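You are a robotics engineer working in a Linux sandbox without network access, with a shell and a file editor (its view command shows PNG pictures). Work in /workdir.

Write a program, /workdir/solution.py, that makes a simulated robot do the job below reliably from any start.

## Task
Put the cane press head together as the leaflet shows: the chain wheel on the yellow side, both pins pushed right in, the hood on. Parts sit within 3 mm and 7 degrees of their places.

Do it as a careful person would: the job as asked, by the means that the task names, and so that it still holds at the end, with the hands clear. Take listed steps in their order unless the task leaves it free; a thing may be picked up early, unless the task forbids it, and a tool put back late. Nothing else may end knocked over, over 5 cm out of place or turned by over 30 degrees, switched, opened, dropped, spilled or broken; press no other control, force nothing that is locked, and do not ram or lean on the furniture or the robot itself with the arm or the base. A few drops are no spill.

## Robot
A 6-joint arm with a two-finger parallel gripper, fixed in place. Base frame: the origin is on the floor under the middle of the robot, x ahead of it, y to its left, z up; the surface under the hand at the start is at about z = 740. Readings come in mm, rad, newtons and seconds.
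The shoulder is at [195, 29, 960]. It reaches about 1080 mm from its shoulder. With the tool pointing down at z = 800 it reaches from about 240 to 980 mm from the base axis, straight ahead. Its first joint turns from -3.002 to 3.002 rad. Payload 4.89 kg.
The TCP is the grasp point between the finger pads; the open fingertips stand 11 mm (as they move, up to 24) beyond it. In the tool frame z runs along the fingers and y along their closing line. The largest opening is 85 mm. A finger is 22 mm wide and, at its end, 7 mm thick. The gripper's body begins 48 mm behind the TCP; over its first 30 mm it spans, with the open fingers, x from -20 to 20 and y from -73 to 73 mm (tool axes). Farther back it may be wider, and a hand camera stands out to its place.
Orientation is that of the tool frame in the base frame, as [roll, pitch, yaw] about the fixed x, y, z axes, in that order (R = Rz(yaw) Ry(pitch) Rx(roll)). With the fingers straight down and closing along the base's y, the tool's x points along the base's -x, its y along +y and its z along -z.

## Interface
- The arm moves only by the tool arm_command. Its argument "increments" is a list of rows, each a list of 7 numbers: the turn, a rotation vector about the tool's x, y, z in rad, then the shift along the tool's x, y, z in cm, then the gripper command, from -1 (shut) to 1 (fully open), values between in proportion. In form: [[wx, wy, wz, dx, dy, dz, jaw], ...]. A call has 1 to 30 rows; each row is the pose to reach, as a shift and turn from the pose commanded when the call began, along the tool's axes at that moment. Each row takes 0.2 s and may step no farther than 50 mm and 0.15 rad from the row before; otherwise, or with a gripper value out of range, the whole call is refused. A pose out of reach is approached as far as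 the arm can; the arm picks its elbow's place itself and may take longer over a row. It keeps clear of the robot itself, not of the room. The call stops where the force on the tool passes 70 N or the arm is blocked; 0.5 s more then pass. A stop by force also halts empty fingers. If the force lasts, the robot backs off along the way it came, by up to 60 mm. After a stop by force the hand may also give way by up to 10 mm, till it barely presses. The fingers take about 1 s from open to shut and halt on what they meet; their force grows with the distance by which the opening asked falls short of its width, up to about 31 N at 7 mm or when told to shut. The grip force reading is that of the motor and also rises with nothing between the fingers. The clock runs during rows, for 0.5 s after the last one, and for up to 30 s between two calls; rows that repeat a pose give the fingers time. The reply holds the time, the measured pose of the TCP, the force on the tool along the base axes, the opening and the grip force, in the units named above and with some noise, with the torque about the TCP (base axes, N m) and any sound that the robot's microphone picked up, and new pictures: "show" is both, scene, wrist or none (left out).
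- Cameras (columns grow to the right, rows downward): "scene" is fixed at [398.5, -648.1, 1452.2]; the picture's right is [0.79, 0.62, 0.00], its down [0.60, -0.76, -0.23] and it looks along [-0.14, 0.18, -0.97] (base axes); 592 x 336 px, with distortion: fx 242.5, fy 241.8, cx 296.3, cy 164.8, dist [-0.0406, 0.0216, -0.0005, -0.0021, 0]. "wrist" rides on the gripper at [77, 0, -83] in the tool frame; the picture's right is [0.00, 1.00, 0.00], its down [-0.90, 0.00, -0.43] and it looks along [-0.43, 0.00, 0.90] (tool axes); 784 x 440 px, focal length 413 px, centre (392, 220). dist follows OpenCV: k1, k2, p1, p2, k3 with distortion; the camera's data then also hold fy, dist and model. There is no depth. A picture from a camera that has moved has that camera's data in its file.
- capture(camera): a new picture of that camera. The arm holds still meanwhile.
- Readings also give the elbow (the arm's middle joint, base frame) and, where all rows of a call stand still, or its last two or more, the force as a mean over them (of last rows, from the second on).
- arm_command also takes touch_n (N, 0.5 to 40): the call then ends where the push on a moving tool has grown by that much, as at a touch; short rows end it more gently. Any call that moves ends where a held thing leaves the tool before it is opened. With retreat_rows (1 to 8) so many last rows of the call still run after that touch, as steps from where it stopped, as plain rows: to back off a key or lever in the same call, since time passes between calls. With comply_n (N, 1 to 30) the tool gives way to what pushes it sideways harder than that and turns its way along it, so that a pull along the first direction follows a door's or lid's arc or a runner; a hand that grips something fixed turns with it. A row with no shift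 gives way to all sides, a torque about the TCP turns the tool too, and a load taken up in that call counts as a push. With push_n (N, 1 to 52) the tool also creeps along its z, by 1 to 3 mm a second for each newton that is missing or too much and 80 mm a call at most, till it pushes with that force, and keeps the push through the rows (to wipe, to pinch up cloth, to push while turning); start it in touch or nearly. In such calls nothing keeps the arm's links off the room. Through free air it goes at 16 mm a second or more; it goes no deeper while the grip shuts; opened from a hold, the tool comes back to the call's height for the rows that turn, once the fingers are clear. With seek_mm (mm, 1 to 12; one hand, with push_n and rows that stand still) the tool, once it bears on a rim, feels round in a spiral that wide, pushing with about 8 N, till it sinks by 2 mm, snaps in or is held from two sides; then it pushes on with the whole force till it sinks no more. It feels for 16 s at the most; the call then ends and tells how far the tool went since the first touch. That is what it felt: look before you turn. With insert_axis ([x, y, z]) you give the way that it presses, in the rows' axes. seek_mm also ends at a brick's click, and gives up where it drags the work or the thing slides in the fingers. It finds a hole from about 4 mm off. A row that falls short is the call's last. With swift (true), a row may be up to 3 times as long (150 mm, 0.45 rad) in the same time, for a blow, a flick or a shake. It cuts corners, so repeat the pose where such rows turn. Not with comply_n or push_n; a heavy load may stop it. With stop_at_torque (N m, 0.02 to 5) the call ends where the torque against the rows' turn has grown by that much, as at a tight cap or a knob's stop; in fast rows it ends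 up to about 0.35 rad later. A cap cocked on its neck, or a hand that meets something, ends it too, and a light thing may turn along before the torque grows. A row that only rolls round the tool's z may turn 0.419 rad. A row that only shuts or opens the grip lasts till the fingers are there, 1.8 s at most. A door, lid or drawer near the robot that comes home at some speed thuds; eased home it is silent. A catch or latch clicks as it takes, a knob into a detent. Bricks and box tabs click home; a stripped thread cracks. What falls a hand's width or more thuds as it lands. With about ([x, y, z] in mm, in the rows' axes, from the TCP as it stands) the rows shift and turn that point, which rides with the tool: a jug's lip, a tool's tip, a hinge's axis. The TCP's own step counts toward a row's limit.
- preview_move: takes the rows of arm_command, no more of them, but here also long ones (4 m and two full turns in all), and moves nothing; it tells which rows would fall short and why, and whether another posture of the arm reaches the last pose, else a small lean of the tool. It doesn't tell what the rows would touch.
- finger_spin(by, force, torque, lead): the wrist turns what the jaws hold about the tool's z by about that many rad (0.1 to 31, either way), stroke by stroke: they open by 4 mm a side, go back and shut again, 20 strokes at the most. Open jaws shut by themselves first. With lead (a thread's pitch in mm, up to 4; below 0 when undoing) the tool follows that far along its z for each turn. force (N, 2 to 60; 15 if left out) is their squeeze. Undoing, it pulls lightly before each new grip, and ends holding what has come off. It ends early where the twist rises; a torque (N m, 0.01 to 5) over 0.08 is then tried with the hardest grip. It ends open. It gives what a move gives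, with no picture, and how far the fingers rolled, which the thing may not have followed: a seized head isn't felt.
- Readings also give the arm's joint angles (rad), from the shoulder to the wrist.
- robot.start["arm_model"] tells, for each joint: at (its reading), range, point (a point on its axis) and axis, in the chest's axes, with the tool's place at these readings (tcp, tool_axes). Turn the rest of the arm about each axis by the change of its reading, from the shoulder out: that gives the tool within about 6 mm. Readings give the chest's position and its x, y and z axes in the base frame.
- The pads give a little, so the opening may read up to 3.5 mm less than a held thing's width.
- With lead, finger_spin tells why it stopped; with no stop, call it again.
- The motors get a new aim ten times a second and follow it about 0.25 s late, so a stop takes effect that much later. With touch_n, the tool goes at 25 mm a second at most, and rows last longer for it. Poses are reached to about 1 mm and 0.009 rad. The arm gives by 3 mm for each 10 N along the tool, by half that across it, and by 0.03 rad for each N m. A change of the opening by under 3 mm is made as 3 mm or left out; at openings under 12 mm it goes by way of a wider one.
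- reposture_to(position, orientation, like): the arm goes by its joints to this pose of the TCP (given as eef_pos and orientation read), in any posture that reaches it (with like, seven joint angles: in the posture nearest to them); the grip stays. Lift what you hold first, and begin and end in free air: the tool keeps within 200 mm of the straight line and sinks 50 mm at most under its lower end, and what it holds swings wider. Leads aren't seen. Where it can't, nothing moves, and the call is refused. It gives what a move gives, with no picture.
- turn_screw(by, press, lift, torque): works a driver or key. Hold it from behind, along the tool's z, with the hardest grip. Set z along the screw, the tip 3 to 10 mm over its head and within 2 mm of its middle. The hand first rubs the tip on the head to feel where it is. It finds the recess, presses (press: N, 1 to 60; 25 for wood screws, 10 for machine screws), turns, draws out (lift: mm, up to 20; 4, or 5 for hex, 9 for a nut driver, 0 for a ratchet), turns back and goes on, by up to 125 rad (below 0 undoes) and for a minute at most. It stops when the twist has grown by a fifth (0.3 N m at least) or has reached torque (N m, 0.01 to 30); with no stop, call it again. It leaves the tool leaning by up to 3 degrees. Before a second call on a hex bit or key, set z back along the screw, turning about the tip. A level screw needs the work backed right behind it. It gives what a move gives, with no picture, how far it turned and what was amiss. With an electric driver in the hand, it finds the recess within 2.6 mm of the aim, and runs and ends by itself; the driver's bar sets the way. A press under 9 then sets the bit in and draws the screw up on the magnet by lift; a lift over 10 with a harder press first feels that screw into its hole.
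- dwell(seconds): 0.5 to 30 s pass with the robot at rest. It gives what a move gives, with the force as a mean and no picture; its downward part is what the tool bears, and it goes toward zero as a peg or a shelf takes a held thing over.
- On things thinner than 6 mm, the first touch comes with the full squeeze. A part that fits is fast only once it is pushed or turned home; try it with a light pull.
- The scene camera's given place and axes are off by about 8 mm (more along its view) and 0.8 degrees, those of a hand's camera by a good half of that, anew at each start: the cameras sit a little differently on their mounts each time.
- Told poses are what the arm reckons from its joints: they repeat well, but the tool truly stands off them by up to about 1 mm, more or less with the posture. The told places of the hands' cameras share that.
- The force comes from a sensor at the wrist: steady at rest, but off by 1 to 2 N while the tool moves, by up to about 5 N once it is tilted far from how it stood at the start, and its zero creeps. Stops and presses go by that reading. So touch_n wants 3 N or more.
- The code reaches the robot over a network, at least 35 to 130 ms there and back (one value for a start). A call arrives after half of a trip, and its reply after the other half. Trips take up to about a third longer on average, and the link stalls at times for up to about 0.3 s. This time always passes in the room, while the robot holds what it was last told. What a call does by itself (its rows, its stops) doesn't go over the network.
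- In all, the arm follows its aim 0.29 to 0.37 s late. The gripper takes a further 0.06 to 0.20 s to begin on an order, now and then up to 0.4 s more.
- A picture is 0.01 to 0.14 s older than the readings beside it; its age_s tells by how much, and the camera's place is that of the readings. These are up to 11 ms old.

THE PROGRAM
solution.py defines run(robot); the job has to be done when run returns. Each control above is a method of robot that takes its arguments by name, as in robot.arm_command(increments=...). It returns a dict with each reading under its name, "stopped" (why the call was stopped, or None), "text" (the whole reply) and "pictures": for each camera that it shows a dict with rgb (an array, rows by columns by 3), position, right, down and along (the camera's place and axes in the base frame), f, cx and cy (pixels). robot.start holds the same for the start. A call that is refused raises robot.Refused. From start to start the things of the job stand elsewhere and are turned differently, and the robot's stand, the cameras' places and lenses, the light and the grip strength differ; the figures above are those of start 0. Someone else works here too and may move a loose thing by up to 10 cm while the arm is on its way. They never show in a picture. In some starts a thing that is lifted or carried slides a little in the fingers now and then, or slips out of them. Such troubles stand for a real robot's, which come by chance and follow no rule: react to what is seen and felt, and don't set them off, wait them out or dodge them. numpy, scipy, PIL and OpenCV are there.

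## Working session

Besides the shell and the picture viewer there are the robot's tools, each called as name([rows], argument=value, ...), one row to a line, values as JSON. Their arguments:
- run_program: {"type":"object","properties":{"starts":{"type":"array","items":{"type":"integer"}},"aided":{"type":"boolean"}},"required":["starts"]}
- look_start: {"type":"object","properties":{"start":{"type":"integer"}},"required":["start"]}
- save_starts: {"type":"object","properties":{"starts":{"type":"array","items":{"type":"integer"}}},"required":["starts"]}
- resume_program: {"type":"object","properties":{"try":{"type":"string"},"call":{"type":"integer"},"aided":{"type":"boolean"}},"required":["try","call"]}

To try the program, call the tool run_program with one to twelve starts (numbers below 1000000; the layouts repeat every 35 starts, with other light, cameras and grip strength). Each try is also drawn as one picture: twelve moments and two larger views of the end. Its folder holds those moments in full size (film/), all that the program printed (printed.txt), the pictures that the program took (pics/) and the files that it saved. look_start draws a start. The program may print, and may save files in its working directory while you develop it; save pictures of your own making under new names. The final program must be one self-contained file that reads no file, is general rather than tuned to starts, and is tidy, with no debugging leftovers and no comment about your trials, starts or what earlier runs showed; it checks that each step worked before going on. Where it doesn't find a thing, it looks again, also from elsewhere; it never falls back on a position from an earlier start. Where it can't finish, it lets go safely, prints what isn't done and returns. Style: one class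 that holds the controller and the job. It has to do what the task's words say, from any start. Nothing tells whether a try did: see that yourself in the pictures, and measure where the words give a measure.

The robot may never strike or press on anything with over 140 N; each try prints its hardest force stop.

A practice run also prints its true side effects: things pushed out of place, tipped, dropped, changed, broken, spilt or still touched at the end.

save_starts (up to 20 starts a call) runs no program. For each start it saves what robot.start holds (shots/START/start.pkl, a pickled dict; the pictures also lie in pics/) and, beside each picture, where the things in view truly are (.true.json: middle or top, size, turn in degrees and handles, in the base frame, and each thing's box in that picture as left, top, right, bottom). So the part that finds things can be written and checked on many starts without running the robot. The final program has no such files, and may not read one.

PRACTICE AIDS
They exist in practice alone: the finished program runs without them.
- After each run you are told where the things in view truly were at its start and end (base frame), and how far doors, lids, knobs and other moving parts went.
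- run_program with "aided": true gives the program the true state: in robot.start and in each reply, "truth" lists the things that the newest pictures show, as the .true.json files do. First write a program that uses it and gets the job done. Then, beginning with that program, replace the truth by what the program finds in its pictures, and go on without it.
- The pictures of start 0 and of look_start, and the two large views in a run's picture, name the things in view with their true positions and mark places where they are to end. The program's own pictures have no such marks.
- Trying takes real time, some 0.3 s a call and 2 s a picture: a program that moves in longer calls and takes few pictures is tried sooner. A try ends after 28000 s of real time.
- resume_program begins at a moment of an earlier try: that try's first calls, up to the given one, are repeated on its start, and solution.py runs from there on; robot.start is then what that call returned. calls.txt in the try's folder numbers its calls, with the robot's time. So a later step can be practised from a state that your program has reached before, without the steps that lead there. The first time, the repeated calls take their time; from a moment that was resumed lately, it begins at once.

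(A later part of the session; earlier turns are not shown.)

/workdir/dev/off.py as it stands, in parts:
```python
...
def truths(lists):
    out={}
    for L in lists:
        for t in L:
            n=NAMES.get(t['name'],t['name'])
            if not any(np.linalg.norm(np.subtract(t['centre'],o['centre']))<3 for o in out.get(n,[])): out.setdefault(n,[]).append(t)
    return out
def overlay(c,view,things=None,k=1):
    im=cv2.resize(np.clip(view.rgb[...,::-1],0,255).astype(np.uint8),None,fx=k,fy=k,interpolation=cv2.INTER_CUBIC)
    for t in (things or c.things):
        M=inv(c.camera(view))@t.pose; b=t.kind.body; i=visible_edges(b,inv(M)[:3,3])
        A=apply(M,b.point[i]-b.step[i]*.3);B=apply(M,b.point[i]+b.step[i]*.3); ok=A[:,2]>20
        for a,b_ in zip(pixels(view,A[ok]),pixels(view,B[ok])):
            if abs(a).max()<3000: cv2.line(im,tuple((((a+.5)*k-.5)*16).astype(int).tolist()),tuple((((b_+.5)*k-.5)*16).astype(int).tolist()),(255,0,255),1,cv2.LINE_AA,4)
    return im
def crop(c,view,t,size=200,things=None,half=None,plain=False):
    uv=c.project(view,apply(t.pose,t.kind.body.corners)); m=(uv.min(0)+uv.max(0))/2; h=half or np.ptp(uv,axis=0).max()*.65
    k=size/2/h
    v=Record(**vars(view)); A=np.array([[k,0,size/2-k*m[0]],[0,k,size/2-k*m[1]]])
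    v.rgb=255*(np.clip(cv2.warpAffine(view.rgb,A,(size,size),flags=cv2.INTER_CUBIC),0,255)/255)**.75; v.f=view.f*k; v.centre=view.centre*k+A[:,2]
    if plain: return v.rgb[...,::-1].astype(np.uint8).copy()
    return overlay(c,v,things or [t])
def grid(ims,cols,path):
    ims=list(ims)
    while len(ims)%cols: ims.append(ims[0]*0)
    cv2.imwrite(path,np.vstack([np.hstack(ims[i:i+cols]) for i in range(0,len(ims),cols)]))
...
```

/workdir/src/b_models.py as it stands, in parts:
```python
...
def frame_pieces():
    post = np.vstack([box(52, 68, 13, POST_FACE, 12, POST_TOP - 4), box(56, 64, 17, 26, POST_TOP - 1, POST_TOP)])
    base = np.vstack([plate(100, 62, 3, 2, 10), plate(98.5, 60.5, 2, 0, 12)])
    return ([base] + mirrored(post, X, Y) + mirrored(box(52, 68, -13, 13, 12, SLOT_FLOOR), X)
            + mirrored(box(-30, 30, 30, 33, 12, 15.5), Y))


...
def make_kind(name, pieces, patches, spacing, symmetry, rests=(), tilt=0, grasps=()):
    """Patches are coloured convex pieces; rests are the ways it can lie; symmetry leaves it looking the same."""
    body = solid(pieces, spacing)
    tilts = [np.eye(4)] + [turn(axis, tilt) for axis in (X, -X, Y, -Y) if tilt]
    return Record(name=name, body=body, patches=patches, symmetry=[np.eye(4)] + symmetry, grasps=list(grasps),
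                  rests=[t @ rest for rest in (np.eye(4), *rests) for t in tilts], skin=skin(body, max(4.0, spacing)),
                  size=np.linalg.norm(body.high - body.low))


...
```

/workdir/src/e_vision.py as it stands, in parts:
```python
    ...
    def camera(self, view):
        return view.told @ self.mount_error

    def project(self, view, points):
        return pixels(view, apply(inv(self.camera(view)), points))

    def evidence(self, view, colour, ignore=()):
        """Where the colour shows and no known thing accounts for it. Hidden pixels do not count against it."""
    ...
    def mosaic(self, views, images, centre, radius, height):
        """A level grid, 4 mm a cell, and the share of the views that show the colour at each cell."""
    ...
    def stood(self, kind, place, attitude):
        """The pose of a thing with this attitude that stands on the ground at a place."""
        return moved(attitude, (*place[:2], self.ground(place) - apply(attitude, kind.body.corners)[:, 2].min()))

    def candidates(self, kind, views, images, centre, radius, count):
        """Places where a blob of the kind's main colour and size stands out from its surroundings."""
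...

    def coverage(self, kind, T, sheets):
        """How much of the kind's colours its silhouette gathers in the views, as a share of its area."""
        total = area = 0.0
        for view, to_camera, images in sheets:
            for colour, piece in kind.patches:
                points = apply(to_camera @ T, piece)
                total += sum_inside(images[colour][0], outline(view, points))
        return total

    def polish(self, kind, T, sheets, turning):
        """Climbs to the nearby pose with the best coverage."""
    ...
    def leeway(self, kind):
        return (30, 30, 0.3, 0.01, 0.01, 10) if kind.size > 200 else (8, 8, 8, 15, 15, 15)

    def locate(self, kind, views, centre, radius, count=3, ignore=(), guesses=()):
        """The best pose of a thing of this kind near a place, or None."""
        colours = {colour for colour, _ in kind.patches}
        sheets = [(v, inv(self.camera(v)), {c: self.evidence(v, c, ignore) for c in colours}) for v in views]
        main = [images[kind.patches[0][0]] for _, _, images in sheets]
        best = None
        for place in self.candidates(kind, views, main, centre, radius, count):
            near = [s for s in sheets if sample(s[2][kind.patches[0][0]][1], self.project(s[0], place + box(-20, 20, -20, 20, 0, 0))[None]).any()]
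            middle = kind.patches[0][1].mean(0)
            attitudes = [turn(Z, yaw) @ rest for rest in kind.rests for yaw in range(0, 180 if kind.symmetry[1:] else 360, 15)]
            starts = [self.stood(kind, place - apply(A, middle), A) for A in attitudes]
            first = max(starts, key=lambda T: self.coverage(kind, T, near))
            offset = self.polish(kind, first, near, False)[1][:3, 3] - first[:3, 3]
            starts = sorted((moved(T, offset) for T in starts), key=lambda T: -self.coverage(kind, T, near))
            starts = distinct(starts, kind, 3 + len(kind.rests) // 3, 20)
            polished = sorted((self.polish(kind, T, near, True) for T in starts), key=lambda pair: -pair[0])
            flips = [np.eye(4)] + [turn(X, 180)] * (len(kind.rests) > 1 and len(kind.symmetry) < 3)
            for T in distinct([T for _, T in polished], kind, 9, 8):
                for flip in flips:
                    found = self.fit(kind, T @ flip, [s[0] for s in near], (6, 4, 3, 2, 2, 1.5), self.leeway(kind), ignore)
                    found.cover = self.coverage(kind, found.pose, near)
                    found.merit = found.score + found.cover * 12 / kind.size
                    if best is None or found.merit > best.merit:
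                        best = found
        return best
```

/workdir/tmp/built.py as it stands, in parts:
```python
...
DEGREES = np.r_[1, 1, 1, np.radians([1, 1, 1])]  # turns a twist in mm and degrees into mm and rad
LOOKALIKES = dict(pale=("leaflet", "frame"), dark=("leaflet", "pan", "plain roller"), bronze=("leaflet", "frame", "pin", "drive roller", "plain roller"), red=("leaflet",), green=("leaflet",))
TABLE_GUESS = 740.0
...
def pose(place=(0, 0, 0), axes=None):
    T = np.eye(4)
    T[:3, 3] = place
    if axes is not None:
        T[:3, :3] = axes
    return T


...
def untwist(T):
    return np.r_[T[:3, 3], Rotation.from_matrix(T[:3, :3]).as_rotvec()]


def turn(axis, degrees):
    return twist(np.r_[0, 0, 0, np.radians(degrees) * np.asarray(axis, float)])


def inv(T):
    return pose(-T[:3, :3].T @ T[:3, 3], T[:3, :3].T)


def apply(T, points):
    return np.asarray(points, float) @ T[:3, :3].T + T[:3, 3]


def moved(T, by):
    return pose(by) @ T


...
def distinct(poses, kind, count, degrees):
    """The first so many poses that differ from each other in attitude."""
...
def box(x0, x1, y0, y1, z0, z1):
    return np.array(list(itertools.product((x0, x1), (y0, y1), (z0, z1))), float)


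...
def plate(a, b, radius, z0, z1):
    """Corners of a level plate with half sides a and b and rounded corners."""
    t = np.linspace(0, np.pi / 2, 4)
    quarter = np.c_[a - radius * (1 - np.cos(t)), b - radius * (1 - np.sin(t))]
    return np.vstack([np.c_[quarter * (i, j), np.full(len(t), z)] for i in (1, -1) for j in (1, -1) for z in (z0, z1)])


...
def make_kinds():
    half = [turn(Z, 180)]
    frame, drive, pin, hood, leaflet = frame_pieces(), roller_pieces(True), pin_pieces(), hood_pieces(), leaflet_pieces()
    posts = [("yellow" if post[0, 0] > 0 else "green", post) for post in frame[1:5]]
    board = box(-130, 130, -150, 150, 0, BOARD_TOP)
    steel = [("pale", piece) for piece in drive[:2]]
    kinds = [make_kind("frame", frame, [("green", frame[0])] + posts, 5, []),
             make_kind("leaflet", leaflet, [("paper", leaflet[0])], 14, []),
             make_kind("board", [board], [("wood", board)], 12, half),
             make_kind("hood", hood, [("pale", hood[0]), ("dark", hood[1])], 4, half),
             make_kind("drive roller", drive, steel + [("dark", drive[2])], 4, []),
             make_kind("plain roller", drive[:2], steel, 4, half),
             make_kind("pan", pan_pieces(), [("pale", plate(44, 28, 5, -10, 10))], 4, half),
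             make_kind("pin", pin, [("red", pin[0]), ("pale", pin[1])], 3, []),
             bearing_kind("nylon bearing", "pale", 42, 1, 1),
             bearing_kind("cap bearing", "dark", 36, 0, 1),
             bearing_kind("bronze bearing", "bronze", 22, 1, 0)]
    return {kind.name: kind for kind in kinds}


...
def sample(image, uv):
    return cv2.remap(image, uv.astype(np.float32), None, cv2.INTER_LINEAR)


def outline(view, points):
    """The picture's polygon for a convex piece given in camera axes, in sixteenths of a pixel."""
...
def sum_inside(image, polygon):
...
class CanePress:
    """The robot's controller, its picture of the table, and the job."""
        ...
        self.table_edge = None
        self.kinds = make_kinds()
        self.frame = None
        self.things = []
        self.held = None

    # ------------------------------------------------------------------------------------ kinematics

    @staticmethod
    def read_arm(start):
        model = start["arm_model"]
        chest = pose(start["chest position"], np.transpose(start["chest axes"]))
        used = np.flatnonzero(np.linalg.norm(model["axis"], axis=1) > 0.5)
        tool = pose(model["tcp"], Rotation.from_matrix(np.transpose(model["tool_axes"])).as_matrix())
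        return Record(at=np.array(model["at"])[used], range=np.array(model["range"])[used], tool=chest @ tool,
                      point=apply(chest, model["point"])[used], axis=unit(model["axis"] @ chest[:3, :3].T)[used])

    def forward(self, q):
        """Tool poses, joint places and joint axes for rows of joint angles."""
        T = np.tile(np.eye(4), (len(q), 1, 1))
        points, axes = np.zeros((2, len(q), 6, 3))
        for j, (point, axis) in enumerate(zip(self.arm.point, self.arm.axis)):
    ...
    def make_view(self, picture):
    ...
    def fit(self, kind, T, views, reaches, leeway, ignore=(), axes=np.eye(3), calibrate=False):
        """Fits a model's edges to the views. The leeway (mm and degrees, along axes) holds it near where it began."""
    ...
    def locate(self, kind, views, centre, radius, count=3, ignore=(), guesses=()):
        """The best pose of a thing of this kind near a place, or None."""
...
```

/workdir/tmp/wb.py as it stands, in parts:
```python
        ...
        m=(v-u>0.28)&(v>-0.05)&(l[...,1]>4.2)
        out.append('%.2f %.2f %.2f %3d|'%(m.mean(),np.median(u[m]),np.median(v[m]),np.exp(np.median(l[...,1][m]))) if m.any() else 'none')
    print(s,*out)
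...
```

View /workdir/tmp/a.png

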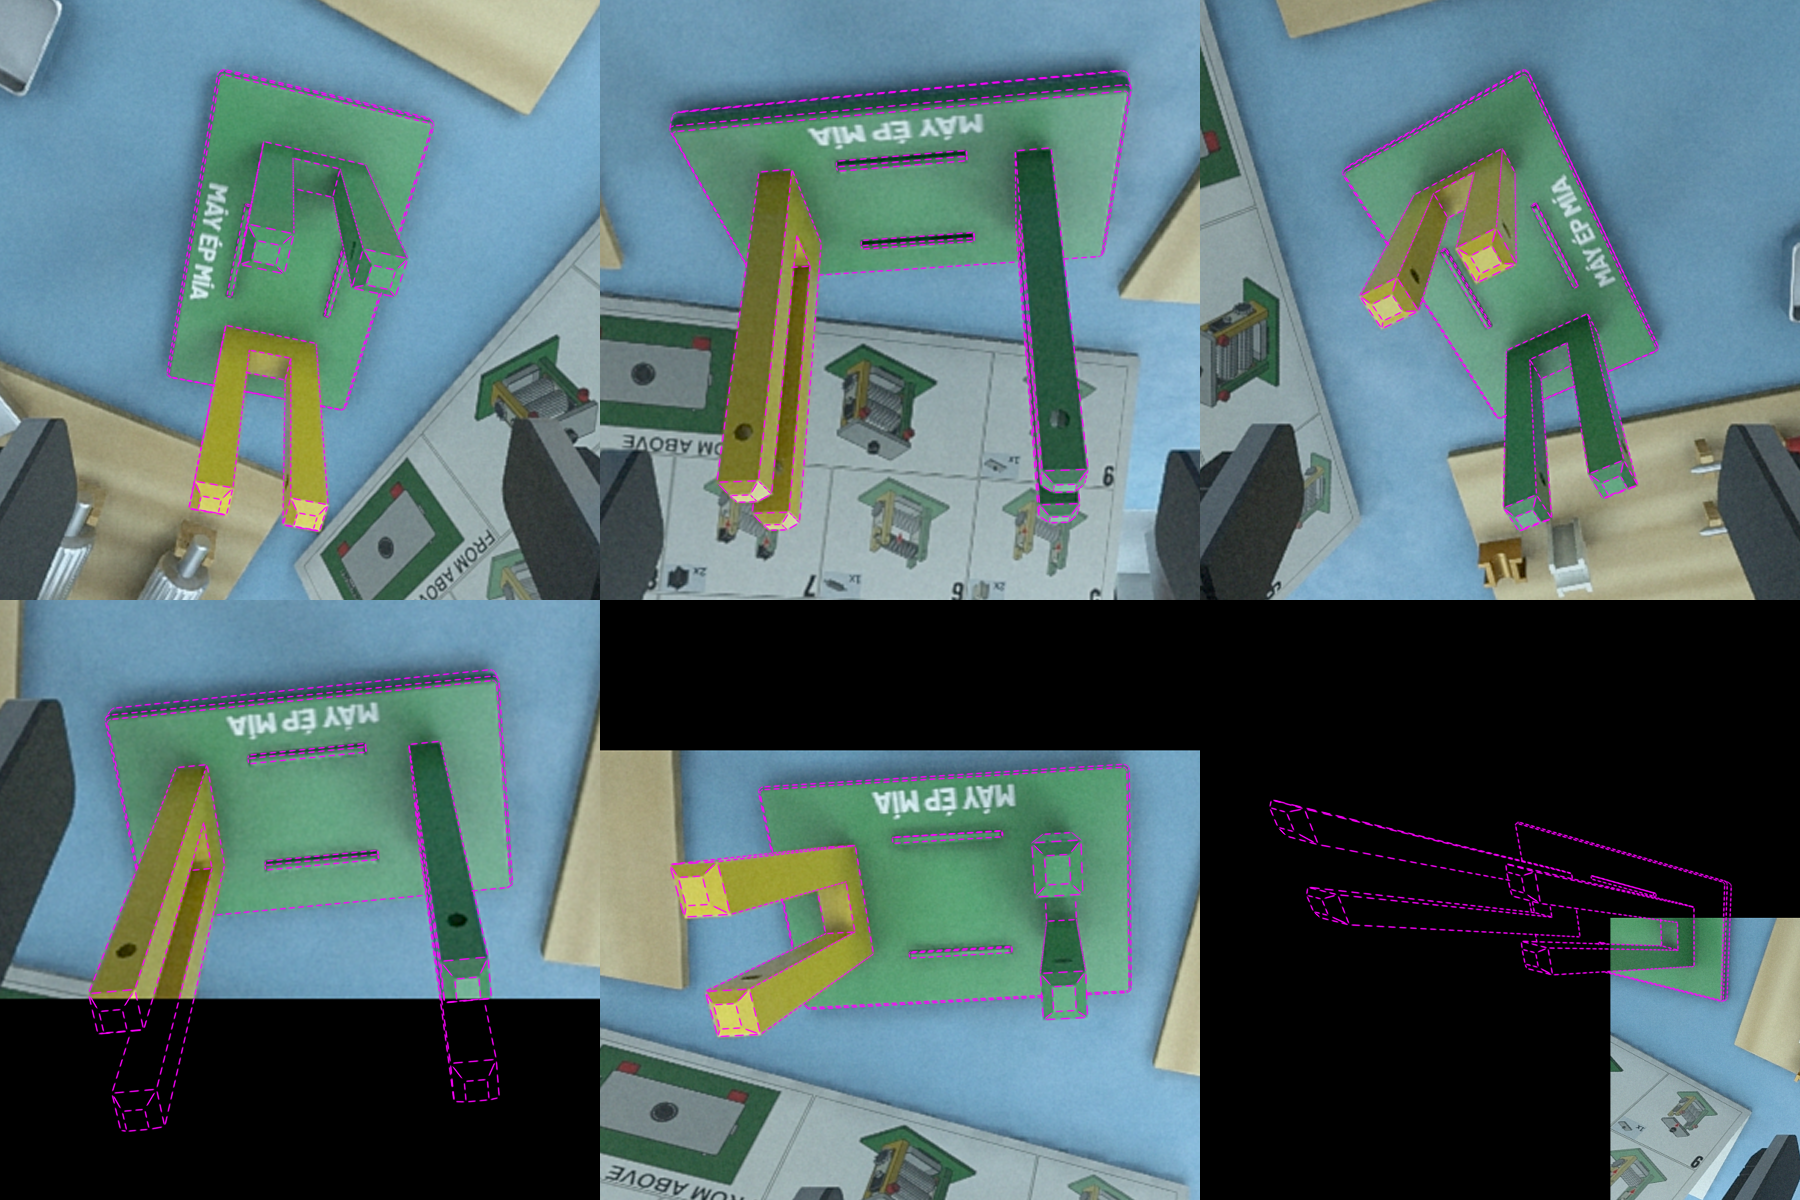

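```bash
cd /workdir && python - <<'E'
s=open('src/b_models.py').read()
s=s.replace("base = np.vstack([plate(100, 62, 3, 2, 10), plate(98.5, 60.5, 2, 0, 12)])","base = np.vstack([plate(99.6, 61.6, 3, 0, 11.4), box(-69, 69, -34, 34, 0, 12)])")
open('src/b_models.py','w').write(s)
E
cat >> dev/off.py <<'E'
def load(s,run='010'):
    d=pickle.load(open(f'/workdir/runs/{run}_start{s}/log.pkl','rb'))
    c=CanePress(Record(start=d['start'])); TR=truths([e['truth'] for e in d['log']])
    l=np.log(cv2.GaussianBlur(d['log'][3]['pic']['rgb'].astype(np.float32),(0,0),1)+4)
    u=l[...,0]-l[...,1]; v=l[...,2]-l[...,1]; m=(v-u>0.2)&(v>-0.05)&(l[...,1]>4.2); c.table_tint=(np.median(u[m]),np.median(v[m]))
    V=[c.make_view(e['pic']) for e in d['log']]
    K=c.kinds['frame']; tr=TR['frame'][0]
    f=c.locate(K,V[1:4],np.array(tr['centre']),100)
    f=c.fit(K,f.pose,V[1:4],(12,8,6,4,3,2,2,1.5,1.5),(30,30,10,.01,.01,10),calibrate=True)
    f=c.fit(K,f.pose,V[1:],(3,2,2,1.5,1.5),(30,30,10,.01,.01,10),calibrate=True)
    c.frame=f; c.things=[f]; c.table_z=f.pose[2,3]
    return c,V,TR
E
cat > tmp/v3.py <<'E'
sys_path=__import__('sys').path.insert(0,'/workdir/dev')
from off import *
ims=[]
for s in [3,4,9,13,15,21,24,25,27,28,30,34]:
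    c,V,TR=load(s)
    if 'leaflet' not in TR: print(s,'none');continue
    t=TR['leaflet'][0]; T=pose((*t['centre'][:2],740))@turn(Z,t['yaw'])
    print(s,t['size'],(untwist(inv(c.frame.pose)@T)/DEGREES).round(0),(untwist(c.mount_error)/DEGREES).round(2))
    if s==24: ims=[overlay(c,V[i],[Record(kind=c.kinds['leaflet'],pose=T)]) for i in (1,2,3,5,7,8)]
grid(ims,2,'tmp/a.png')
E
python tmp/v3.py
```

```text
3 [420.0, 193.0, 265.0] [ 29. 283.  -1.  -0.   0. -13.] [ 0.23 -5.23  4.17  0.24  0.14  0.05]
4 [420.0, 193.0, 265.0] [-78. 281.  -0.  -0.   0.  -1.] [-3.78  3.09 -0.75 -0.06 -0.15 -0.03]
9 [420.0, 193.0, 265.0] [ -4. 288.  -1.   0.  -0.  -1.] [-0.96 -4.04  4.82 -0.04  0.31 -0.43]
13 [420.0, 193.0, 265.0] [  4. 277.  -1.  -0.   0.   5.] [ 0.4   3.34 -6.22 -0.02  0.21 -0.4 ]
15 [420.0, 193.0, 265.0] [-71. 252.  -1.   0.  -0.   7.] [ 5.32 -5.01  2.34  0.24  0.2   0.27]
21 [420.0, 193.0, 265.0] [-63. 245.  -2.  -0.  -0.   7.] [-1.74 -4.77  1.37  0.26 -0.03 -0.53]
24 [420.0, 193.0, 265.0] [ 89. 223.  -1.   0.  -0. -20.] [ 0.54 -0.21 -9.59 -0.04 -0.22 -0.01]
25 [420.0, 193.0, 265.0] [-10. 225.  -1.   0.  -0.  -9.] [ 0.01 -0.44 -2.04  0.22  0.35  0.29]
27 [420.0, 193.0, 265.0] [ -2. 292.  -0.   0.  -0.  -7.] [-5.66  0.83 -8.41 -0.23 -0.02  0.17]
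28 [420.0, 193.0, 265.0] [-68. 272.  -1.  -0.   0.   3.] [-2.15  2.64 -1.21 -0.2   0.39 -0.21]
30 [420.0, 193.0, 265.0] [ -0. 256.  -1.   0.   0.  -2.] [ 1.4  -1.81  6.09 -0.49  0.18 -0.01]
34 [420.0, 193.0, 265.0] [ 71. 293.  -1.  -0.   0. -23.] [ 1.12  3.64 -6.13 -0.14 -0.57  0.4 ]
```

View /workdir/tmp/a.png

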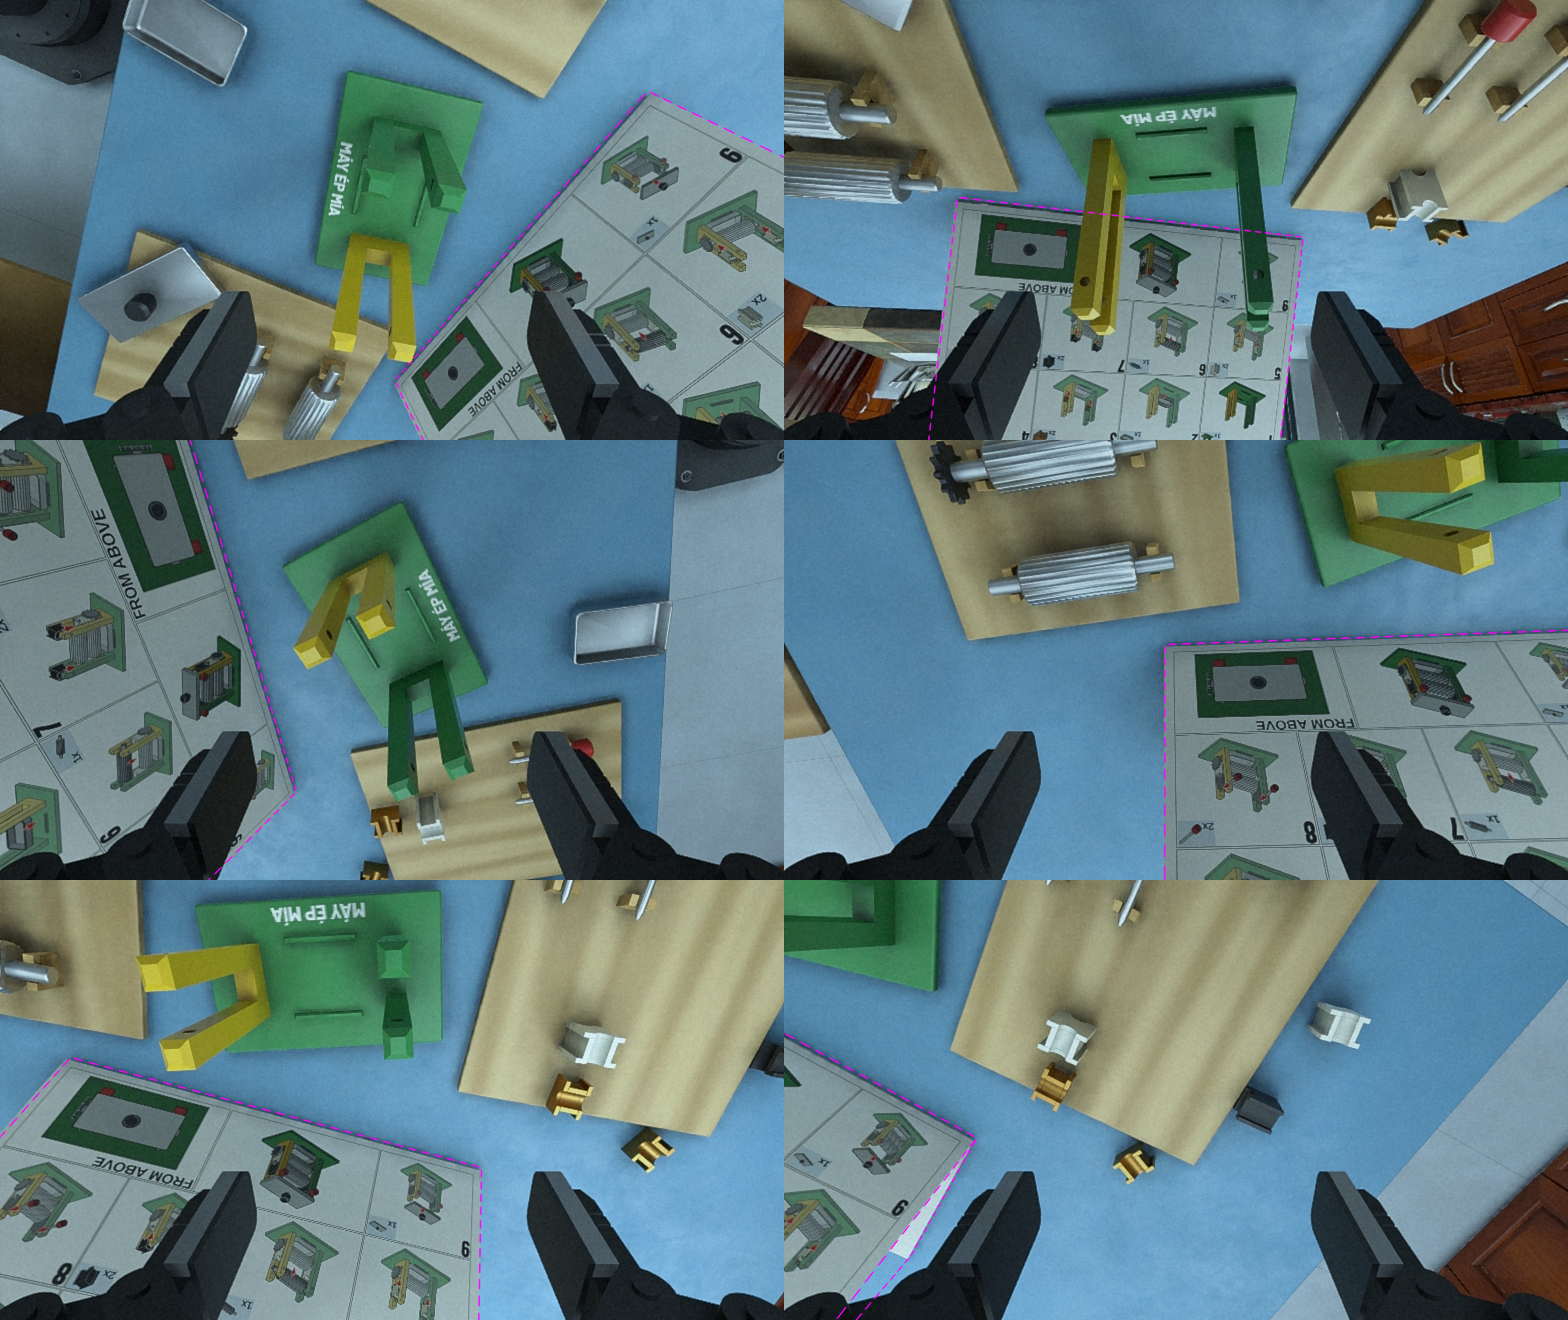

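```bash
cd /workdir && python - <<'E'
s=open('src/e_vision.py').read()
i=s.index("    def locate(")
s=s[:i]+'''    def sheets(self, kind, views, ignore=()):
        colours = {colour for colour, _ in kind.patches}
        return [(view, inv(self.camera(view)), {c: self.evidence(view, c, ignore) for c in colours}) for view in views]

    def identify(self, kind, sheets, place, ignore=()):
        """The pose that best explains what shows near a place as a thing of this kind."""
        around = place + box(-1, 1, -1, 1, 0, 0) * kind.size / 3
        sheets = [s for s in sheets if sample(s[2][kind.patches[0][0]][1], self.project(s[0], around)[None]).any()]
        if not sheets:
            return None
        views, middle = [s[0] for s in sheets], kind.patches[0][1].mean(0)
        attitudes = [turn(Z, yaw) @ rest for rest in kind.rests for yaw in range(0, 180 if kind.symmetry[1:] else 360, 15)]
        starts = [self.stood(kind, place - apply(A, middle), A) for A in attitudes]
        first = max(starts, key=lambda T: self.coverage(kind, T, sheets))
        offset = self.polish(kind, first, sheets, False)[1][:3, 3] - first[:3, 3]
        starts = sorted((moved(T, offset) for T in starts), key=lambda T: -self.coverage(kind, T, sheets))
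        starts = distinct(starts, kind, 3 + len(kind.rests) // 3, 20)
        polished = sorted((self.polish(kind, T, sheets, True) for T in starts), key=lambda pair: -pair[0])
        flips = [np.eye(4)] + [turn(X, 180)] * (len(kind.rests) > 1 and len(kind.symmetry) < 3)
        reaches = (14, 10) * (kind.size > 200) + (6, 4, 3, 2, 2, 1.5)
        fits = [self.fit(kind, T @ flip, views, reaches, self.leeway(kind), ignore)
                for T in distinct([T for _, T in polished], kind, 9, 8) for flip in flips]
        for found in fits:
            found.cover = self.coverage(kind, found.pose, sheets)
            found.area = self.coverage(kind, found.pose, sheets, 1)
            found.merit = found.score + found.cover * 12 / kind.size
        return max(fits, key=lambda found: found.merit)

    def locate(self, kind, views, centre, radius, count=3, ignore=()):
        """Things of this kind near a place, the most convincing first."""
        sheets = self.sheets(kind, views, ignore)
        places = self.candidates(kind, views, [s[2][kind.patches[0][0]] for s in sheets], centre, radius, count)
        fits = [self.identify(kind, sheets, place, ignore) for place in places]
        return sorted((found for found in fits if found), key=lambda found: -found.merit)

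    def find_table(self, views):
        cells, share = self.mosaic(views, [self.evidence(v, "table") for v in views], self.frame.pose[:3, 3], 720, self.table_z)
        inside = cv2.morphologyEx((share > 0.6).astype(np.uint8), cv2.MORPH_OPEN, np.ones((5, 5), np.uint8))
        self.table_edge = cv2.convexHull(cells[inside > 0][:, :2].astype(np.float32))
'''
s=s.replace('''    def coverage(self, kind, T, sheets):
        """How much of the kind's colours its silhouette gathers in the views, as a share of its area."""
        total = area = 0.0
        for view, to_camera, images in sheets:
            for colour, piece in kind.patches:
                points = apply(to_camera @ T, piece)
                total += sum_inside(images[colour][0], outline(view, points))
        return total
''','''    @staticmethod
    def coverage(kind, T, sheets, layer=0):
        """The evidence for the kind's colours inside its silhouettes; with layer 1, the most there could be."""
        return sum(sum_inside(images[colour][layer], outline(view, apply(to_camera @ T, piece)))
                   for view, to_camera, images in sheets for colour, piece in kind.patches)
''')
open('src/e_vision.py','w').write(s)
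E
sed -i 's/f=c.locate(K,V\[1:4\],np.array(tr\[.centre.\]),100)/f=c.locate(K,V[1:4],np.array(tr["centre"]),100)[0]/' dev/off.py
cat >> dev/off.py <<'E'
def err(f,TR):
    L=TR.get(f.kind.name)
    if not L: return 'no truth'
    P=apply(f.pose,f.kind.body.corners); m=apply(f.pose,(f.kind.body.low+f.kind.body.high)/2)
    t=min(L,key=lambda t:np.linalg.norm(m-t['centre']))
    up=np.abs(f.pose[2,:3]).argmax()
    return '%s up=%s%s %.0f° (true tilt %s)'%(np.round(m-t['centre']).astype(int),'+-'[int(f.pose[2,up]<0)],'xyz'[up],np.degrees(np.arccos(min(1,abs(f.pose[2,up])))),t['tilt'])
E
cat > tmp/v4.py <<'E'
sys_path=__import__('sys').path.insert(0,'/workdir/dev')
from off import *
for s in map(int,sys.argv[1:]):
    c,V,TR=load(s); t0=time.time(); V=V[1:]
    c.find_table(V); F=c.frame.pose
    K=c.kinds['leaflet']; sh=c.sheets(K,V)
    L=[c.identify(K,sh,apply(F,(x,270,0))) for x in (-80,80)]
    f=max(L,key=lambda f:f.merit); c.things.append(f)
    print(s,'leaflet',err(f,TR),'%.2f %.2f'%(f.support,f.cover/f.area),round(time.time()-t0,1))
    for name,n in [('board',2),('hood',1),('drive roller',1),('plain roller',1),('pan',1),('pin',2),('nylon bearing',2),('cap bearing',2),('bronze bearing',2)]:
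        t0=time.time()
        L=c.locate(c.kinds[name],V,F[:3,3],560,count=n+3)
        for i,f in enumerate(L[:n+1]):
            e=err(f,TR); bad=i>=n or e[0]!='[' or np.abs(np.array(e[1:e.index(']')].split(),float)).max()>(6 if name=='board' else 3) or f.support<.4
            if bad and (i<n or f.merit>0.5*L[n-1].merit): print('  ',name,i,e,'sup %.2f cov %.2f merit %d'%(f.support,f.cover/max(f.area,1),f.merit))
        c.things+=L[:n]
    pickle.dump([(t.kind.name,t.pose) for t in c.things],open(f'tmp/things{s}.pkl','wb'))
grid([overlay(c,v) for v in V[3:]],2,'tmp/a.png')
E
time python tmp/v4.py 3 4 9 13 15 21 24 25 27 28 30 34
```

```text
Traceback (most recent call last):
  File "/workdir/tmp/v4.py", line 4, in <module>
    c,V,TR=load(s); t0=time.time(); V=V[1:]
           ~~~~^^^
  File "/workdir/dev/off.py", line 45, in load
    f=c.locate(K,V[1:4],np.array(tr["centre"]),100)[0]
      ~~~~~~~~^^^^^^^^^^^^^^^^^^^^^^^^^^^^^^^^^^^^^
  File "/workdir/tmp/built.py", line 763, in locate
    fits = [self.identify(kind, sheets, place, ignore) for place in places]
            ~~~~~~~~~~~~~^^^^^^^^^^^^^^^^^^^^^^^^^^^^^
  File "/workdir/tmp/built.py", line 750, in identify
    reaches = (14, 10) * (kind.size > 200) + (6, 4, 3, 2, 2, 1.5)
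              ~~~~~~~~~^~~~~~~~~~~~~~~~~~~
TypeError: can't multiply sequence by non-int of type 'numpy.bool'

real	0m1.722s
user	0m2.354s
sys	0m0.316s
```

```bash
cd /workdir && sed -i 's/size=np.linalg.norm(body.high - body.low))/size=float(np.linalg.norm(body.high - body.low)))/' src/b_models.py && export OMP_NUM_THREADS=1 OPENBLAS_NUM_THREADS=1 && time (python tmp/v4.py 3 4 9 13 15 21 > tmp/o1.txt & python tmp/v4.py 24 25 27 28 30 34 > tmp/o2.txt; wait); cat tmp/o1.txt tmp/o2.txt
```

```text
3 leaflet [5 0 0] up=+z 0° (true tilt 0) 0.44 0.68 1.0
   board 0 [  1   2 -10] up=+z 0° (true tilt 0) sup 0.62 cov 0.83 merit 11219
   board 1 [  1   1 -14] up=+z 0° (true tilt 0) sup 0.54 cov 0.31 merit 4090
   drive roller 0 [89  1  0] up=+z 2° (true tilt 90) sup 0.50 cov 0.59 merit 2063
   drive roller 1 [1 2 0] up=+z 19° (true tilt 90) sup 0.49 cov 0.65 merit 1893
   plain roller 0 [-87   2   0] up=+z 33° (true tilt 90) sup 0.56 cov 0.69 merit 1843
   pan 0 [0 0 2] up=+z 13° (true tilt 9) sup 0.39 cov 0.75 merit 1391
   bronze bearing 0 [1 0 3] up=+y 27° (true tilt 0) sup 0.26 cov 0.38 merit 824
   bronze bearing 1 [  97 -245    8] up=-x 15° (true tilt 0) sup 0.26 cov 0.70 merit 593
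   bronze bearing 2 [2 4 2] up=+y 30° (true tilt 0) sup 0.27 cov 0.36 merit 586
4 leaflet [ 1  1 -1] up=+z 0° (true tilt 0) 0.60 0.66 1.0
   board 0 [ -1   0 -11] up=+z 0° (true tilt 0) sup 0.52 cov 0.76 merit 8367
   board 1 [  0  -1 -14] up=+z 0° (true tilt 0) sup 0.50 cov 0.34 merit 4143
   drive roller 0 [63 61  0] up=-y 34° (true tilt 90) sup 0.61 cov 0.69 merit 2859
   drive roller 1 [0 0 0] up=+z 33° (true tilt 90) sup 0.56 cov 0.71 merit 2509
   plain roller 0 [-59 -66   0] up=+z 30° (true tilt 90) sup 0.43 cov 0.77 merit 2036
   pan 0 [-1 -2  9] up=+z 23° (true tilt 0) sup 0.35 cov 0.79 merit 1595
   nylon bearing 2 [-208   -4   97] up=+y 15° (true tilt 90) sup 0.14 cov 1.00 merit 972
   cap bearing 1 [ 1  6 -5] up=+z 14° (true tilt 0) sup 0.62 cov 0.63 merit 253
   cap bearing 2 [ 69  28 -19] up=+z 23° (true tilt 0) sup 0.50 cov 0.55 merit 217
   bronze bearing 1 [-3  0 -3] up=-y 19° (true tilt 0) sup 0.38 cov 0.37 merit 696
   bronze bearing 2 [ 360 -115    4] up=+z 23° (true tilt 0) sup 0.29 cov 0.61 merit 642
9 leaflet [ 3 -1  0] up=+z 0° (true tilt 0) 0.60 0.67 0.8
   board 0 [  2   0 -10] up=+z 0° (true tilt 0) sup 0.50 cov 0.81 merit 9580
   board 1 [  1   0 -14] up=+z 0° (true tilt 0) sup 0.47 cov 0.45 merit 4939
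   drive roller 1 [ 64 -61   0] up=+z 39° (true tilt 90) sup 0.57 cov 0.65 merit 2322
   pan 0 [ 9  7 -5] up=+z 35° (true tilt 12) sup 0.38 cov 0.69 merit 1212
   cap bearing 1 [-134 -148   -4] up=-z 0° (true tilt 0) sup 0.70 cov 0.49 merit 1275
   cap bearing 2 [0 1 1] up=+z 0° (true tilt 0) sup 0.63 cov 0.66 merit 922
   bronze bearing 0 [ 3 -1 -1] up=+y 31° (true tilt 0) sup 0.35 cov 0.37 merit 1030
   bronze bearing 1 [1 2 3] up=+y 27° (true tilt 0) sup 0.37 cov 0.38 merit 677
   bronze bearing 2 [ -62 -266    7] up=+z 19° (true tilt 0) sup 0.26 cov 0.55 merit 672
13 leaflet [ 0 -1  0] up=+z 0° (true tilt 0) 0.65 0.74 0.8
   board 0 [ -1   2 -10] up=+z 0° (true tilt 0) sup 0.57 cov 0.82 merit 8386
   board 1 [ -1   1 -14] up=+z 0° (true tilt 0) sup 0.56 cov 0.23 merit 3517
   drive roller 1 [ 56 -66   0] up=+z 30° (true tilt 90) sup 0.47 cov 0.59 merit 1869
   plain roller 0 [-3  2  3] up=+z 10° (true tilt 90) sup 0.34 cov 0.76 merit 1678
   pan 0 [ 5  4 -2] up=+z 36° (true tilt 12) sup 0.43 cov 0.77 merit 779
   cap bearing 2 [-180 -258  -10] up=-x 1° (true tilt 23) sup 0.57 cov 0.77 merit 784
   bronze bearing 0 [-1  0 -5] up=-y 6° (true tilt 0) sup 0.33 cov 0.43 merit 856
   bronze bearing 1 [-140 -248    8] up=-x 17° (true tilt 0) sup 0.21 cov 0.52 merit 607
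   bronze bearing 2 [-1  1 -1] up=-y 19° (true tilt 0) sup 0.35 cov 0.58 merit 606
15 leaflet [2 0 0] up=+z 0° (true tilt 0) 0.56 0.72 1.8
   board 0 [  0   1 -10] up=+z 0° (true tilt 0) sup 0.61 cov 0.89 merit 11257
   board 1 [ -1   1 -14] up=+z 0° (true tilt 0) sup 0.53 cov 0.41 merit 5214
   drive roller 1 [88 -1  0] up=+z 19° (true tilt 90) sup 0.59 cov 0.59 merit 2034
   pan 0 [-2  3  7] up=+z 23° (true tilt 7) sup 0.53 cov 0.77 merit 721
   pan 1 [ 159 -188  -18] up=-x 32° (true tilt 7) sup 0.18 cov 0.24 merit 372
   cap bearing 1 [ 220 -169   -5] up=+y 0° (true tilt 23) sup 0.65 cov 0.72 merit 1103
   cap bearing 2 [-1  1  1] up=+z 22° (true tilt 23) sup 0.74 cov 0.86 merit 1095
   bronze bearing 1 [  56 -548   -1] up=-x 41° (true tilt 0) sup 0.27 cov 0.54 merit 567
   bronze bearing 2 [ 145 -552   -4] up=+z 15° (true tilt 0) sup 0.26 cov 0.48 merit 511
21 leaflet [3 0 1] up=+z 0° (true tilt 0) 0.50 0.70 1.5
   board 0 [ 1  2 -9] up=+z 0° (true tilt 0) sup 0.61 cov 0.71 merit 9469
   board 1 [  1   1 -13] up=+z 0° (true tilt 0) sup 0.42 cov 0.45 merit 4754
   drive roller 0 [89  5  1] up=+z 35° (true tilt 90) sup 0.55 cov 0.63 merit 2472
   drive roller 1 [1 1 0] up=-y 3° (true tilt 90) sup 0.53 cov 0.67 merit 2297
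   plain roller 0 [-86  -2   1] up=+z 9° (true tilt 90) sup 0.61 cov 0.70 merit 2302
   pan 0 [ 1  1 11] up=+z 23° (true tilt 0) sup 0.42 cov 0.76 merit 2103
   nylon bearing 1 [0 2 6] up=+z 12° (true tilt 0) sup 0.38 cov 0.66 merit 543
   bronze bearing 0 [ 0  3 -1] up=-y 18° (true tilt 0) sup 0.35 cov 0.37 merit 631
   bronze bearing 2 [ 119 -329    6] up=-x 26° (true tilt 0) sup 0.24 cov 0.58 merit 536
24 leaflet [-4 -7  0] up=+z 0° (true tilt 0) 0.56 0.67 1.0
   board 0 [  0  -1 -10] up=+z 0° (true tilt 0) sup 0.51 cov 0.79 merit 8988
   board 1 [ -1   0 -14] up=+z 0° (true tilt 0) sup 0.45 cov 0.27 merit 2968
   drive roller 1 [ 50 -76   0] up=+z 8° (true tilt 90) sup 0.36 cov 0.60 merit 1750
   plain roller 0 [-8 -8  0] up=+z 29° (true tilt 90) sup 0.43 cov 0.73 merit 2188
   plain roller 1 [ 45 440   0] up=+z 18° (true tilt 90) sup 0.13 cov 0.79 merit 1657
   pan 0 [1 0 6] up=+z 28° (true tilt 0) sup 0.35 cov 0.73 merit 2601
   cap bearing 1 [-2 -1  5] up=+y 11° (true tilt 90) sup 0.40 cov 0.58 merit 592
   cap bearing 2 [-119 -142   12] up=+z 1° (true tilt 90) sup 0.59 cov 0.70 merit 534
   bronze bearing 1 [-353 -309    1] up=+y 8° (true tilt 0) sup 0.27 cov 0.37 merit 442
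   bronze bearing 2 [-420 -250   -5] up=-x 24° (true tilt 0) sup 0.25 cov 0.51 merit 435
25 leaflet [2 1 0] up=+z 0° (true tilt 0) 0.62 0.71 0.9
   board 0 [  0   0 -10] up=+z 0° (true tilt 0) sup 0.56 cov 0.58 merit 7516
   board 1 [ -1  -1 -14] up=+z 0° (true tilt 0) sup 0.54 cov 0.31 merit 4277
   drive roller 1 [62 62  0] up=+z 20° (true tilt 90) sup 0.56 cov 0.61 merit 2618
   pan 0 [0 2 8] up=+z 27° (true tilt 7) sup 0.44 cov 0.67 merit 1500
   nylon bearing 2 [-142   41   41] up=-y 41° (true tilt 0) sup 0.04 cov 1.00 merit 736
   cap bearing 2 [   4 -133   -4] up=-z 0° (true tilt 0) sup 0.65 cov 0.38 merit 1110
   bronze bearing 1 [283 -91  -3] up=-z 41° (true tilt 0) sup 0.25 cov 0.61 merit 717
   bronze bearing 2 [ 0 -1 -3] up=+y 16° (true tilt 0) sup 0.32 cov 0.34 merit 617
27 leaflet [ 1 -3  0] up=+z 0° (true tilt 0) 0.64 0.72 0.9
   board 0 [  0   0 -10] up=+z 0° (true tilt 0) sup 0.48 cov 0.84 merit 9666
   board 1 [ -1  -1 -14] up=+z 0° (true tilt 0) sup 0.48 cov 0.27 merit 3920
   drive roller 1 [ 52 -73   0] up=+z 2° (true tilt 90) sup 0.34 cov 0.65 merit 1919
   pan 0 [1 0 6] up=+z 26° (true tilt 10) sup 0.39 cov 0.72 merit 1348
   nylon bearing 1 [-38 258  44] up=-x 7° (true tilt 0) sup 0.07 cov 1.00 merit 1330
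   nylon bearing 2 [-39 258  45] up=-x 9° (true tilt 0) sup 0.07 cov 1.00 merit 1329
   bronze bearing 2 [-345 -491    0] up=+z 10° (true tilt 0) sup 0.24 cov 0.50 merit 499
28 leaflet [2 1 0] up=+z 0° (true tilt 0) 0.66 0.70 1.4
   board 0 [  0   1 -10] up=+z 0° (true tilt 0) sup 0.54 cov 0.66 merit 7717
   board 1 [  1   0 -14] up=+z 0° (true tilt 0) sup 0.54 cov 0.41 merit 5580
   drive roller 1 [63 62  1] up=-y 38° (true tilt 90) sup 0.59 cov 0.67 merit 2680
   plain roller 1 [-371  329  -20] up=+z 31° (true tilt 90) sup 0.20 cov 0.71 merit 1631
   pan 0 [ 0 -1 10] up=+z 25° (true tilt 0) sup 0.39 cov 0.70 merit 2899
   cap bearing 2 [  49 -327   -4] up=-z 0° (true tilt 0) sup 0.76 cov -0.16 merit 843
   bronze bearing 1 [ 266 -214    7] up=-x 19° (true tilt 21) sup 0.29 cov 0.51 merit 433
   bronze bearing 2 [-2  2  0] up=+y 35° (true tilt 0) sup 0.44 cov 0.49 merit 343
30 leaflet [ 3 -1  0] up=+z 0° (true tilt 0) 0.61 0.71 1.9
   board 0 [  1   0 -10] up=+z 0° (true tilt 0) sup 0.54 cov 0.84 merit 10415
   board 1 [ 30  19 -13] up=+z 0° (true tilt 0) sup 0.12 cov 0.32 merit 1974
   drive roller 1 [88  2  1] up=+z 5° (true tilt 90) sup 0.41 cov 0.54 merit 1956
   plain roller 1 [ 53 528 -17] up=+z 16° (true tilt 90) sup 0.22 cov 0.51 merit 1387
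   pan 1 [ 300 -117    1] up=+y 27° (true tilt 0) sup 0.20 cov 0.49 merit 1133
   cap bearing 0 [  25 -176   16] up=-z 0° (true tilt 0) sup 0.73 cov 0.48 merit 1461
   cap bearing 2 [1 0 1] up=+y 0° (true tilt 90) sup 0.76 cov 0.76 merit 700
   bronze bearing 1 [ 0  0 -1] up=+y 18° (true tilt 0) sup 0.35 cov 0.41 merit 750
   bronze bearing 2 [ 162 -300    2] up=+z 38° (true tilt 0) sup 0.30 cov 0.59 merit 618
34 leaflet [ 1 -4  0] up=+z 0° (true tilt 0) 0.59 0.70 1.4
   board 0 [ -1  -1 -14] up=+z 0° (true tilt 0) sup 0.52 cov 0.37 merit 4336
   board 1 [  0  -2 -10] up=+z 0° (true tilt 0) sup 0.51 cov 0.24 merit 3415
   hood 1 [326 500  42] up=+z 3° (true tilt 0) sup 0.05 cov 0.85 merit 1672
   drive roller 1 [ 61 -65   0] up=+z 26° (true tilt 90) sup 0.48 cov 0.61 merit 1937
   pan 0 [0 0 4] up=+z 28° (true tilt 0) sup 0.41 cov 0.92 merit 1744
   cap bearing 1 [-302 -132   -5] up=-x 0° (true tilt 0) sup 0.49 cov 0.84 merit 579
   cap bearing 2 [ 0 -2  1] up=+z 1° (true tilt 0) sup 0.66 cov 0.71 merit 446
   bronze bearing 1 [-447 -431   -9] up=+z 47° (true tilt 0) sup 0.27 cov 0.59 merit 548
   bronze bearing 2 [-383 -489   -3] up=+x 22° (true tilt 0) sup 0.25 cov 0.45 merit 359
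real	3m34.583s
user	5m32.313s
sys	0m2.660s
```

```bash
cd /workdir && cat > tmp/gt.py <<'E'
# brute-force reference poses, seeded by the true places
sys_path=__import__('sys').path.insert(0,'/workdir/dev')
from off import *
for s in map(int,sys.argv[1:]):
    c,V,TR=load(s); V=V[1:]; old=pickle.load(open(f'tmp/things{s}.pkl','rb'))
    c.things+=[Record(kind=c.kinds[n],pose=T) for n,T in old if n=='leaflet']
    for t in TR['board']:
        f=c.fit(c.kinds['board'],pose((*t['centre'][:2],c.table_z))@turn(Z,t['yaw']),V,(4,3,2,1.5),(9,9,.3,.01,.01,5)); c.things.append(f)
    off=c.frame.pose[:3,3]-[*TR['frame'][0]['centre'][:2],740]
    for name in ['hood','drive roller','plain roller','pan','pin','nylon bearing','cap bearing','bronze bearing']:
        K=c.kinds[name]
        for t in TR.get(name,[]):
            P=np.array(t['centre'])+off
            vs=[v for v in V if ((c.project(v,P)>0)&(c.project(v,P)<[784,440])).all()]
            if 'roller' in name: A=[turn(Z,t['yaw']-90)]
            elif name=='pin': A=[turn(Z,t['yaw']+90)]
            elif t['tilt']==0: A=[turn(Z,t['yaw']+k) for k in (0,90)]
            else:
                tl=t['tilt']; A=[turn(Z,t['yaw']+k)@turn((np.cos(a),np.sin(a),0),tl) for k in (0,90) for a in np.radians(np.arange(0,360,30 if tl<80 else 90))]
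                if tl>=80: A=[turn(Z,y)@a for a in A[:2] for y in range(0,360,30)]
            mid=(K.body.low+K.body.high)/2
            L=[c.fit(K,moved(a,P-apply(a,mid)),vs,(3,2,1.5,1.5),(1,1,1,3,3,3) if t['tilt'] else (1,1,1,.3,.3,2)) for a in A]
            f=max(L,key=lambda f:f.score); f.true=t; c.things.append(f)
    pickle.dump([(t.kind.name,t.pose,getattr(t,'true',None)) for t in c.things],open(f'tmp/ref{s}.pkl','wb'))
    print(s,[(t.kind.name[:3],round(float(t.support),2)) for t in c.things[4:]])
E
export OMP_NUM_THREADS=1 OPENBLAS_NUM_THREADS=1 && time (python tmp/gt.py 3 4 9 13 15 21 > tmp/o1.txt & python tmp/gt.py 24 25 27 28 30 34 > tmp/o2.txt; wait); cat tmp/o1.txt tmp/o2.txt
cat >> dev/off.py <<'E'
def loadref(s):
    c,V,TR=load(s); c.things=[Record(kind=c.kinds[n],pose=T,true=t) for n,T,t in pickle.load(open(f'/workdir/tmp/ref{s}.pkl','rb'))]; c.frame=c.things[0]
    return c,V,TR
def seen(c,v,t,m=25):
    uv=c.project(v,t.pose[:3,3]); return ((uv>m)&(uv<np.array([784,440])-m)).all() and not (uv[1]>270 and abs(uv[0]-392)>110)
E
cat > tmp/v5.py <<'E'
sys_path=__import__('sys').path.insert(0,'/workdir/dev')
from off import *
ims=[]
for s in [3,4,9,21,24,28]:
    c,V,TR=loadref(s)
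    for t in [t for t in c.things if t.kind.name in('pan','bronze bearing')]:
        vs=[v for v in V[1:] if seen(c,v,t)][:2]; vs=(vs*2)[:2]
        if t.kind.name=='pan': ims+=[crop(c,vs[0],t,220,plain=True),crop(c,vs[0],t,220),crop(c,vs[1],t,220,plain=True),crop(c,vs[1],t,220)]
        elif vs: ims+=[crop(c,vs[0],t,220,plain=True),crop(c,vs[0],t,220)]
grid(ims,8,'tmp/a.png')
E
python tmp/v5.py
```

```text
3 [('hoo', 0.56), ('dri', 0.5), ('pla', 0.59), ('pan', 0.52), ('pin', 0.58), ('pin', 0.55), ('nyl', 0.21), ('nyl', 0.76), ('cap', 0.65), ('cap', 0.7), ('bro', 0.67), ('bro', 0.74)]
4 [('hoo', 0.6), ('dri', 0.55), ('pla', 0.66), ('pan', 0.61), ('pin', 0.63), ('pin', 0.61), ('nyl', 0.76), ('nyl', 0.75), ('cap', 0.8), ('cap', 0.71), ('bro', 0.77), ('bro', 0.78)]
9 [('hoo', 0.6), ('dri', 0.54), ('pla', 0.65), ('pan', 0.64), ('pin', 0.63), ('pin', 0.63), ('nyl', 0.74), ('nyl', 0.6), ('cap', 0.65), ('cap', 0.69), ('bro', 0.78), ('bro', 0.74)]
13 [('hoo', 0.58), ('dri', 0.5), ('pla', 0.58), ('pan', 0.4), ('pin', 0.55), ('pin', 0.53), ('nyl', 0.62), ('nyl', 0.61), ('cap', 0.59), ('cap', 0.6), ('bro', 0.64), ('bro', 0.69)]
15 [('hoo', 0.6), ('dri', 0.58), ('pla', 0.65), ('pan', 0.63), ('pin', 0.62), ('pin', 0.66), ('nyl', 0.78), ('nyl', 0.71), ('cap', 0.72), ('cap', 0.8), ('bro', 0.8), ('bro', 0.71)]
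21 [('hoo', 0.58), ('dri', 0.54), ('pla', 0.62), ('pan', 0.59), ('pin', 0.59), ('pin', 0.6), ('nyl', 0.71), ('nyl', 0.74), ('cap', 0.75), ('cap', 0.65), ('bro', 0.6), ('bro', 0.78)]
24 [('hoo', 0.6), ('dri', 0.52), ('pla', 0.65), ('pan', 0.66), ('pin', 0.7), ('pin', 0.75), ('nyl', 0.77), ('nyl', 0.79), ('cap', 0.61), ('cap', 0.75), ('bro', 0.72), ('bro', 0.76)]
25 [('hoo', 0.65), ('dri', 0.54), ('pla', 0.65), ('pan', 0.5), ('pin', 0.58), ('pin', 0.61), ('nyl', 0.69), ('nyl', 0.72), ('cap', 0.7), ('cap', 0.68), ('bro', 0.73), ('bro', 0.72)]
27 [('hoo', 0.49), ('dri', 0.48), ('pla', 0.57), ('pan', 0.5), ('pin', 0.6), ('pin', 0.53), ('nyl', 0.74), ('nyl', 0.68), ('cap', 0.52), ('cap', 0.6), ('bro', 0.81), ('bro', 0.72)]
28 [('hoo', 0.62), ('dri', 0.55), ('pla', 0.65), ('pan', 0.59), ('pin', 0.63), ('pin', 0.67), ('nyl', 0.75), ('nyl', 0.81), ('cap', 0.46), ('cap', 0.79), ('bro', 0.78), ('bro', 0.86)]
30 [('hoo', 0.56), ('dri', 0.57), ('pla', 0.65), ('pan', 0.74), ('pin', 0.57), ('pin', 0.56), ('nyl', 0.26), ('nyl', 0.76), ('cap', 0.76), ('cap', 0.77), ('bro', 0.77), ('bro', 0.8)]
34 [('hoo', 0.59), ('dri', 0.49), ('pla', 0.6), ('pan', 0.59), ('pin', 0.56), ('pin', 0.59), ('nyl', 0.57), ('nyl', 0.64), ('cap', 0.63), ('cap', 0.58), ('bro', 0.73), ('bro', 0.67)]
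real	0m43.737s
user	1m2.028s
sys	0m2.060s
```

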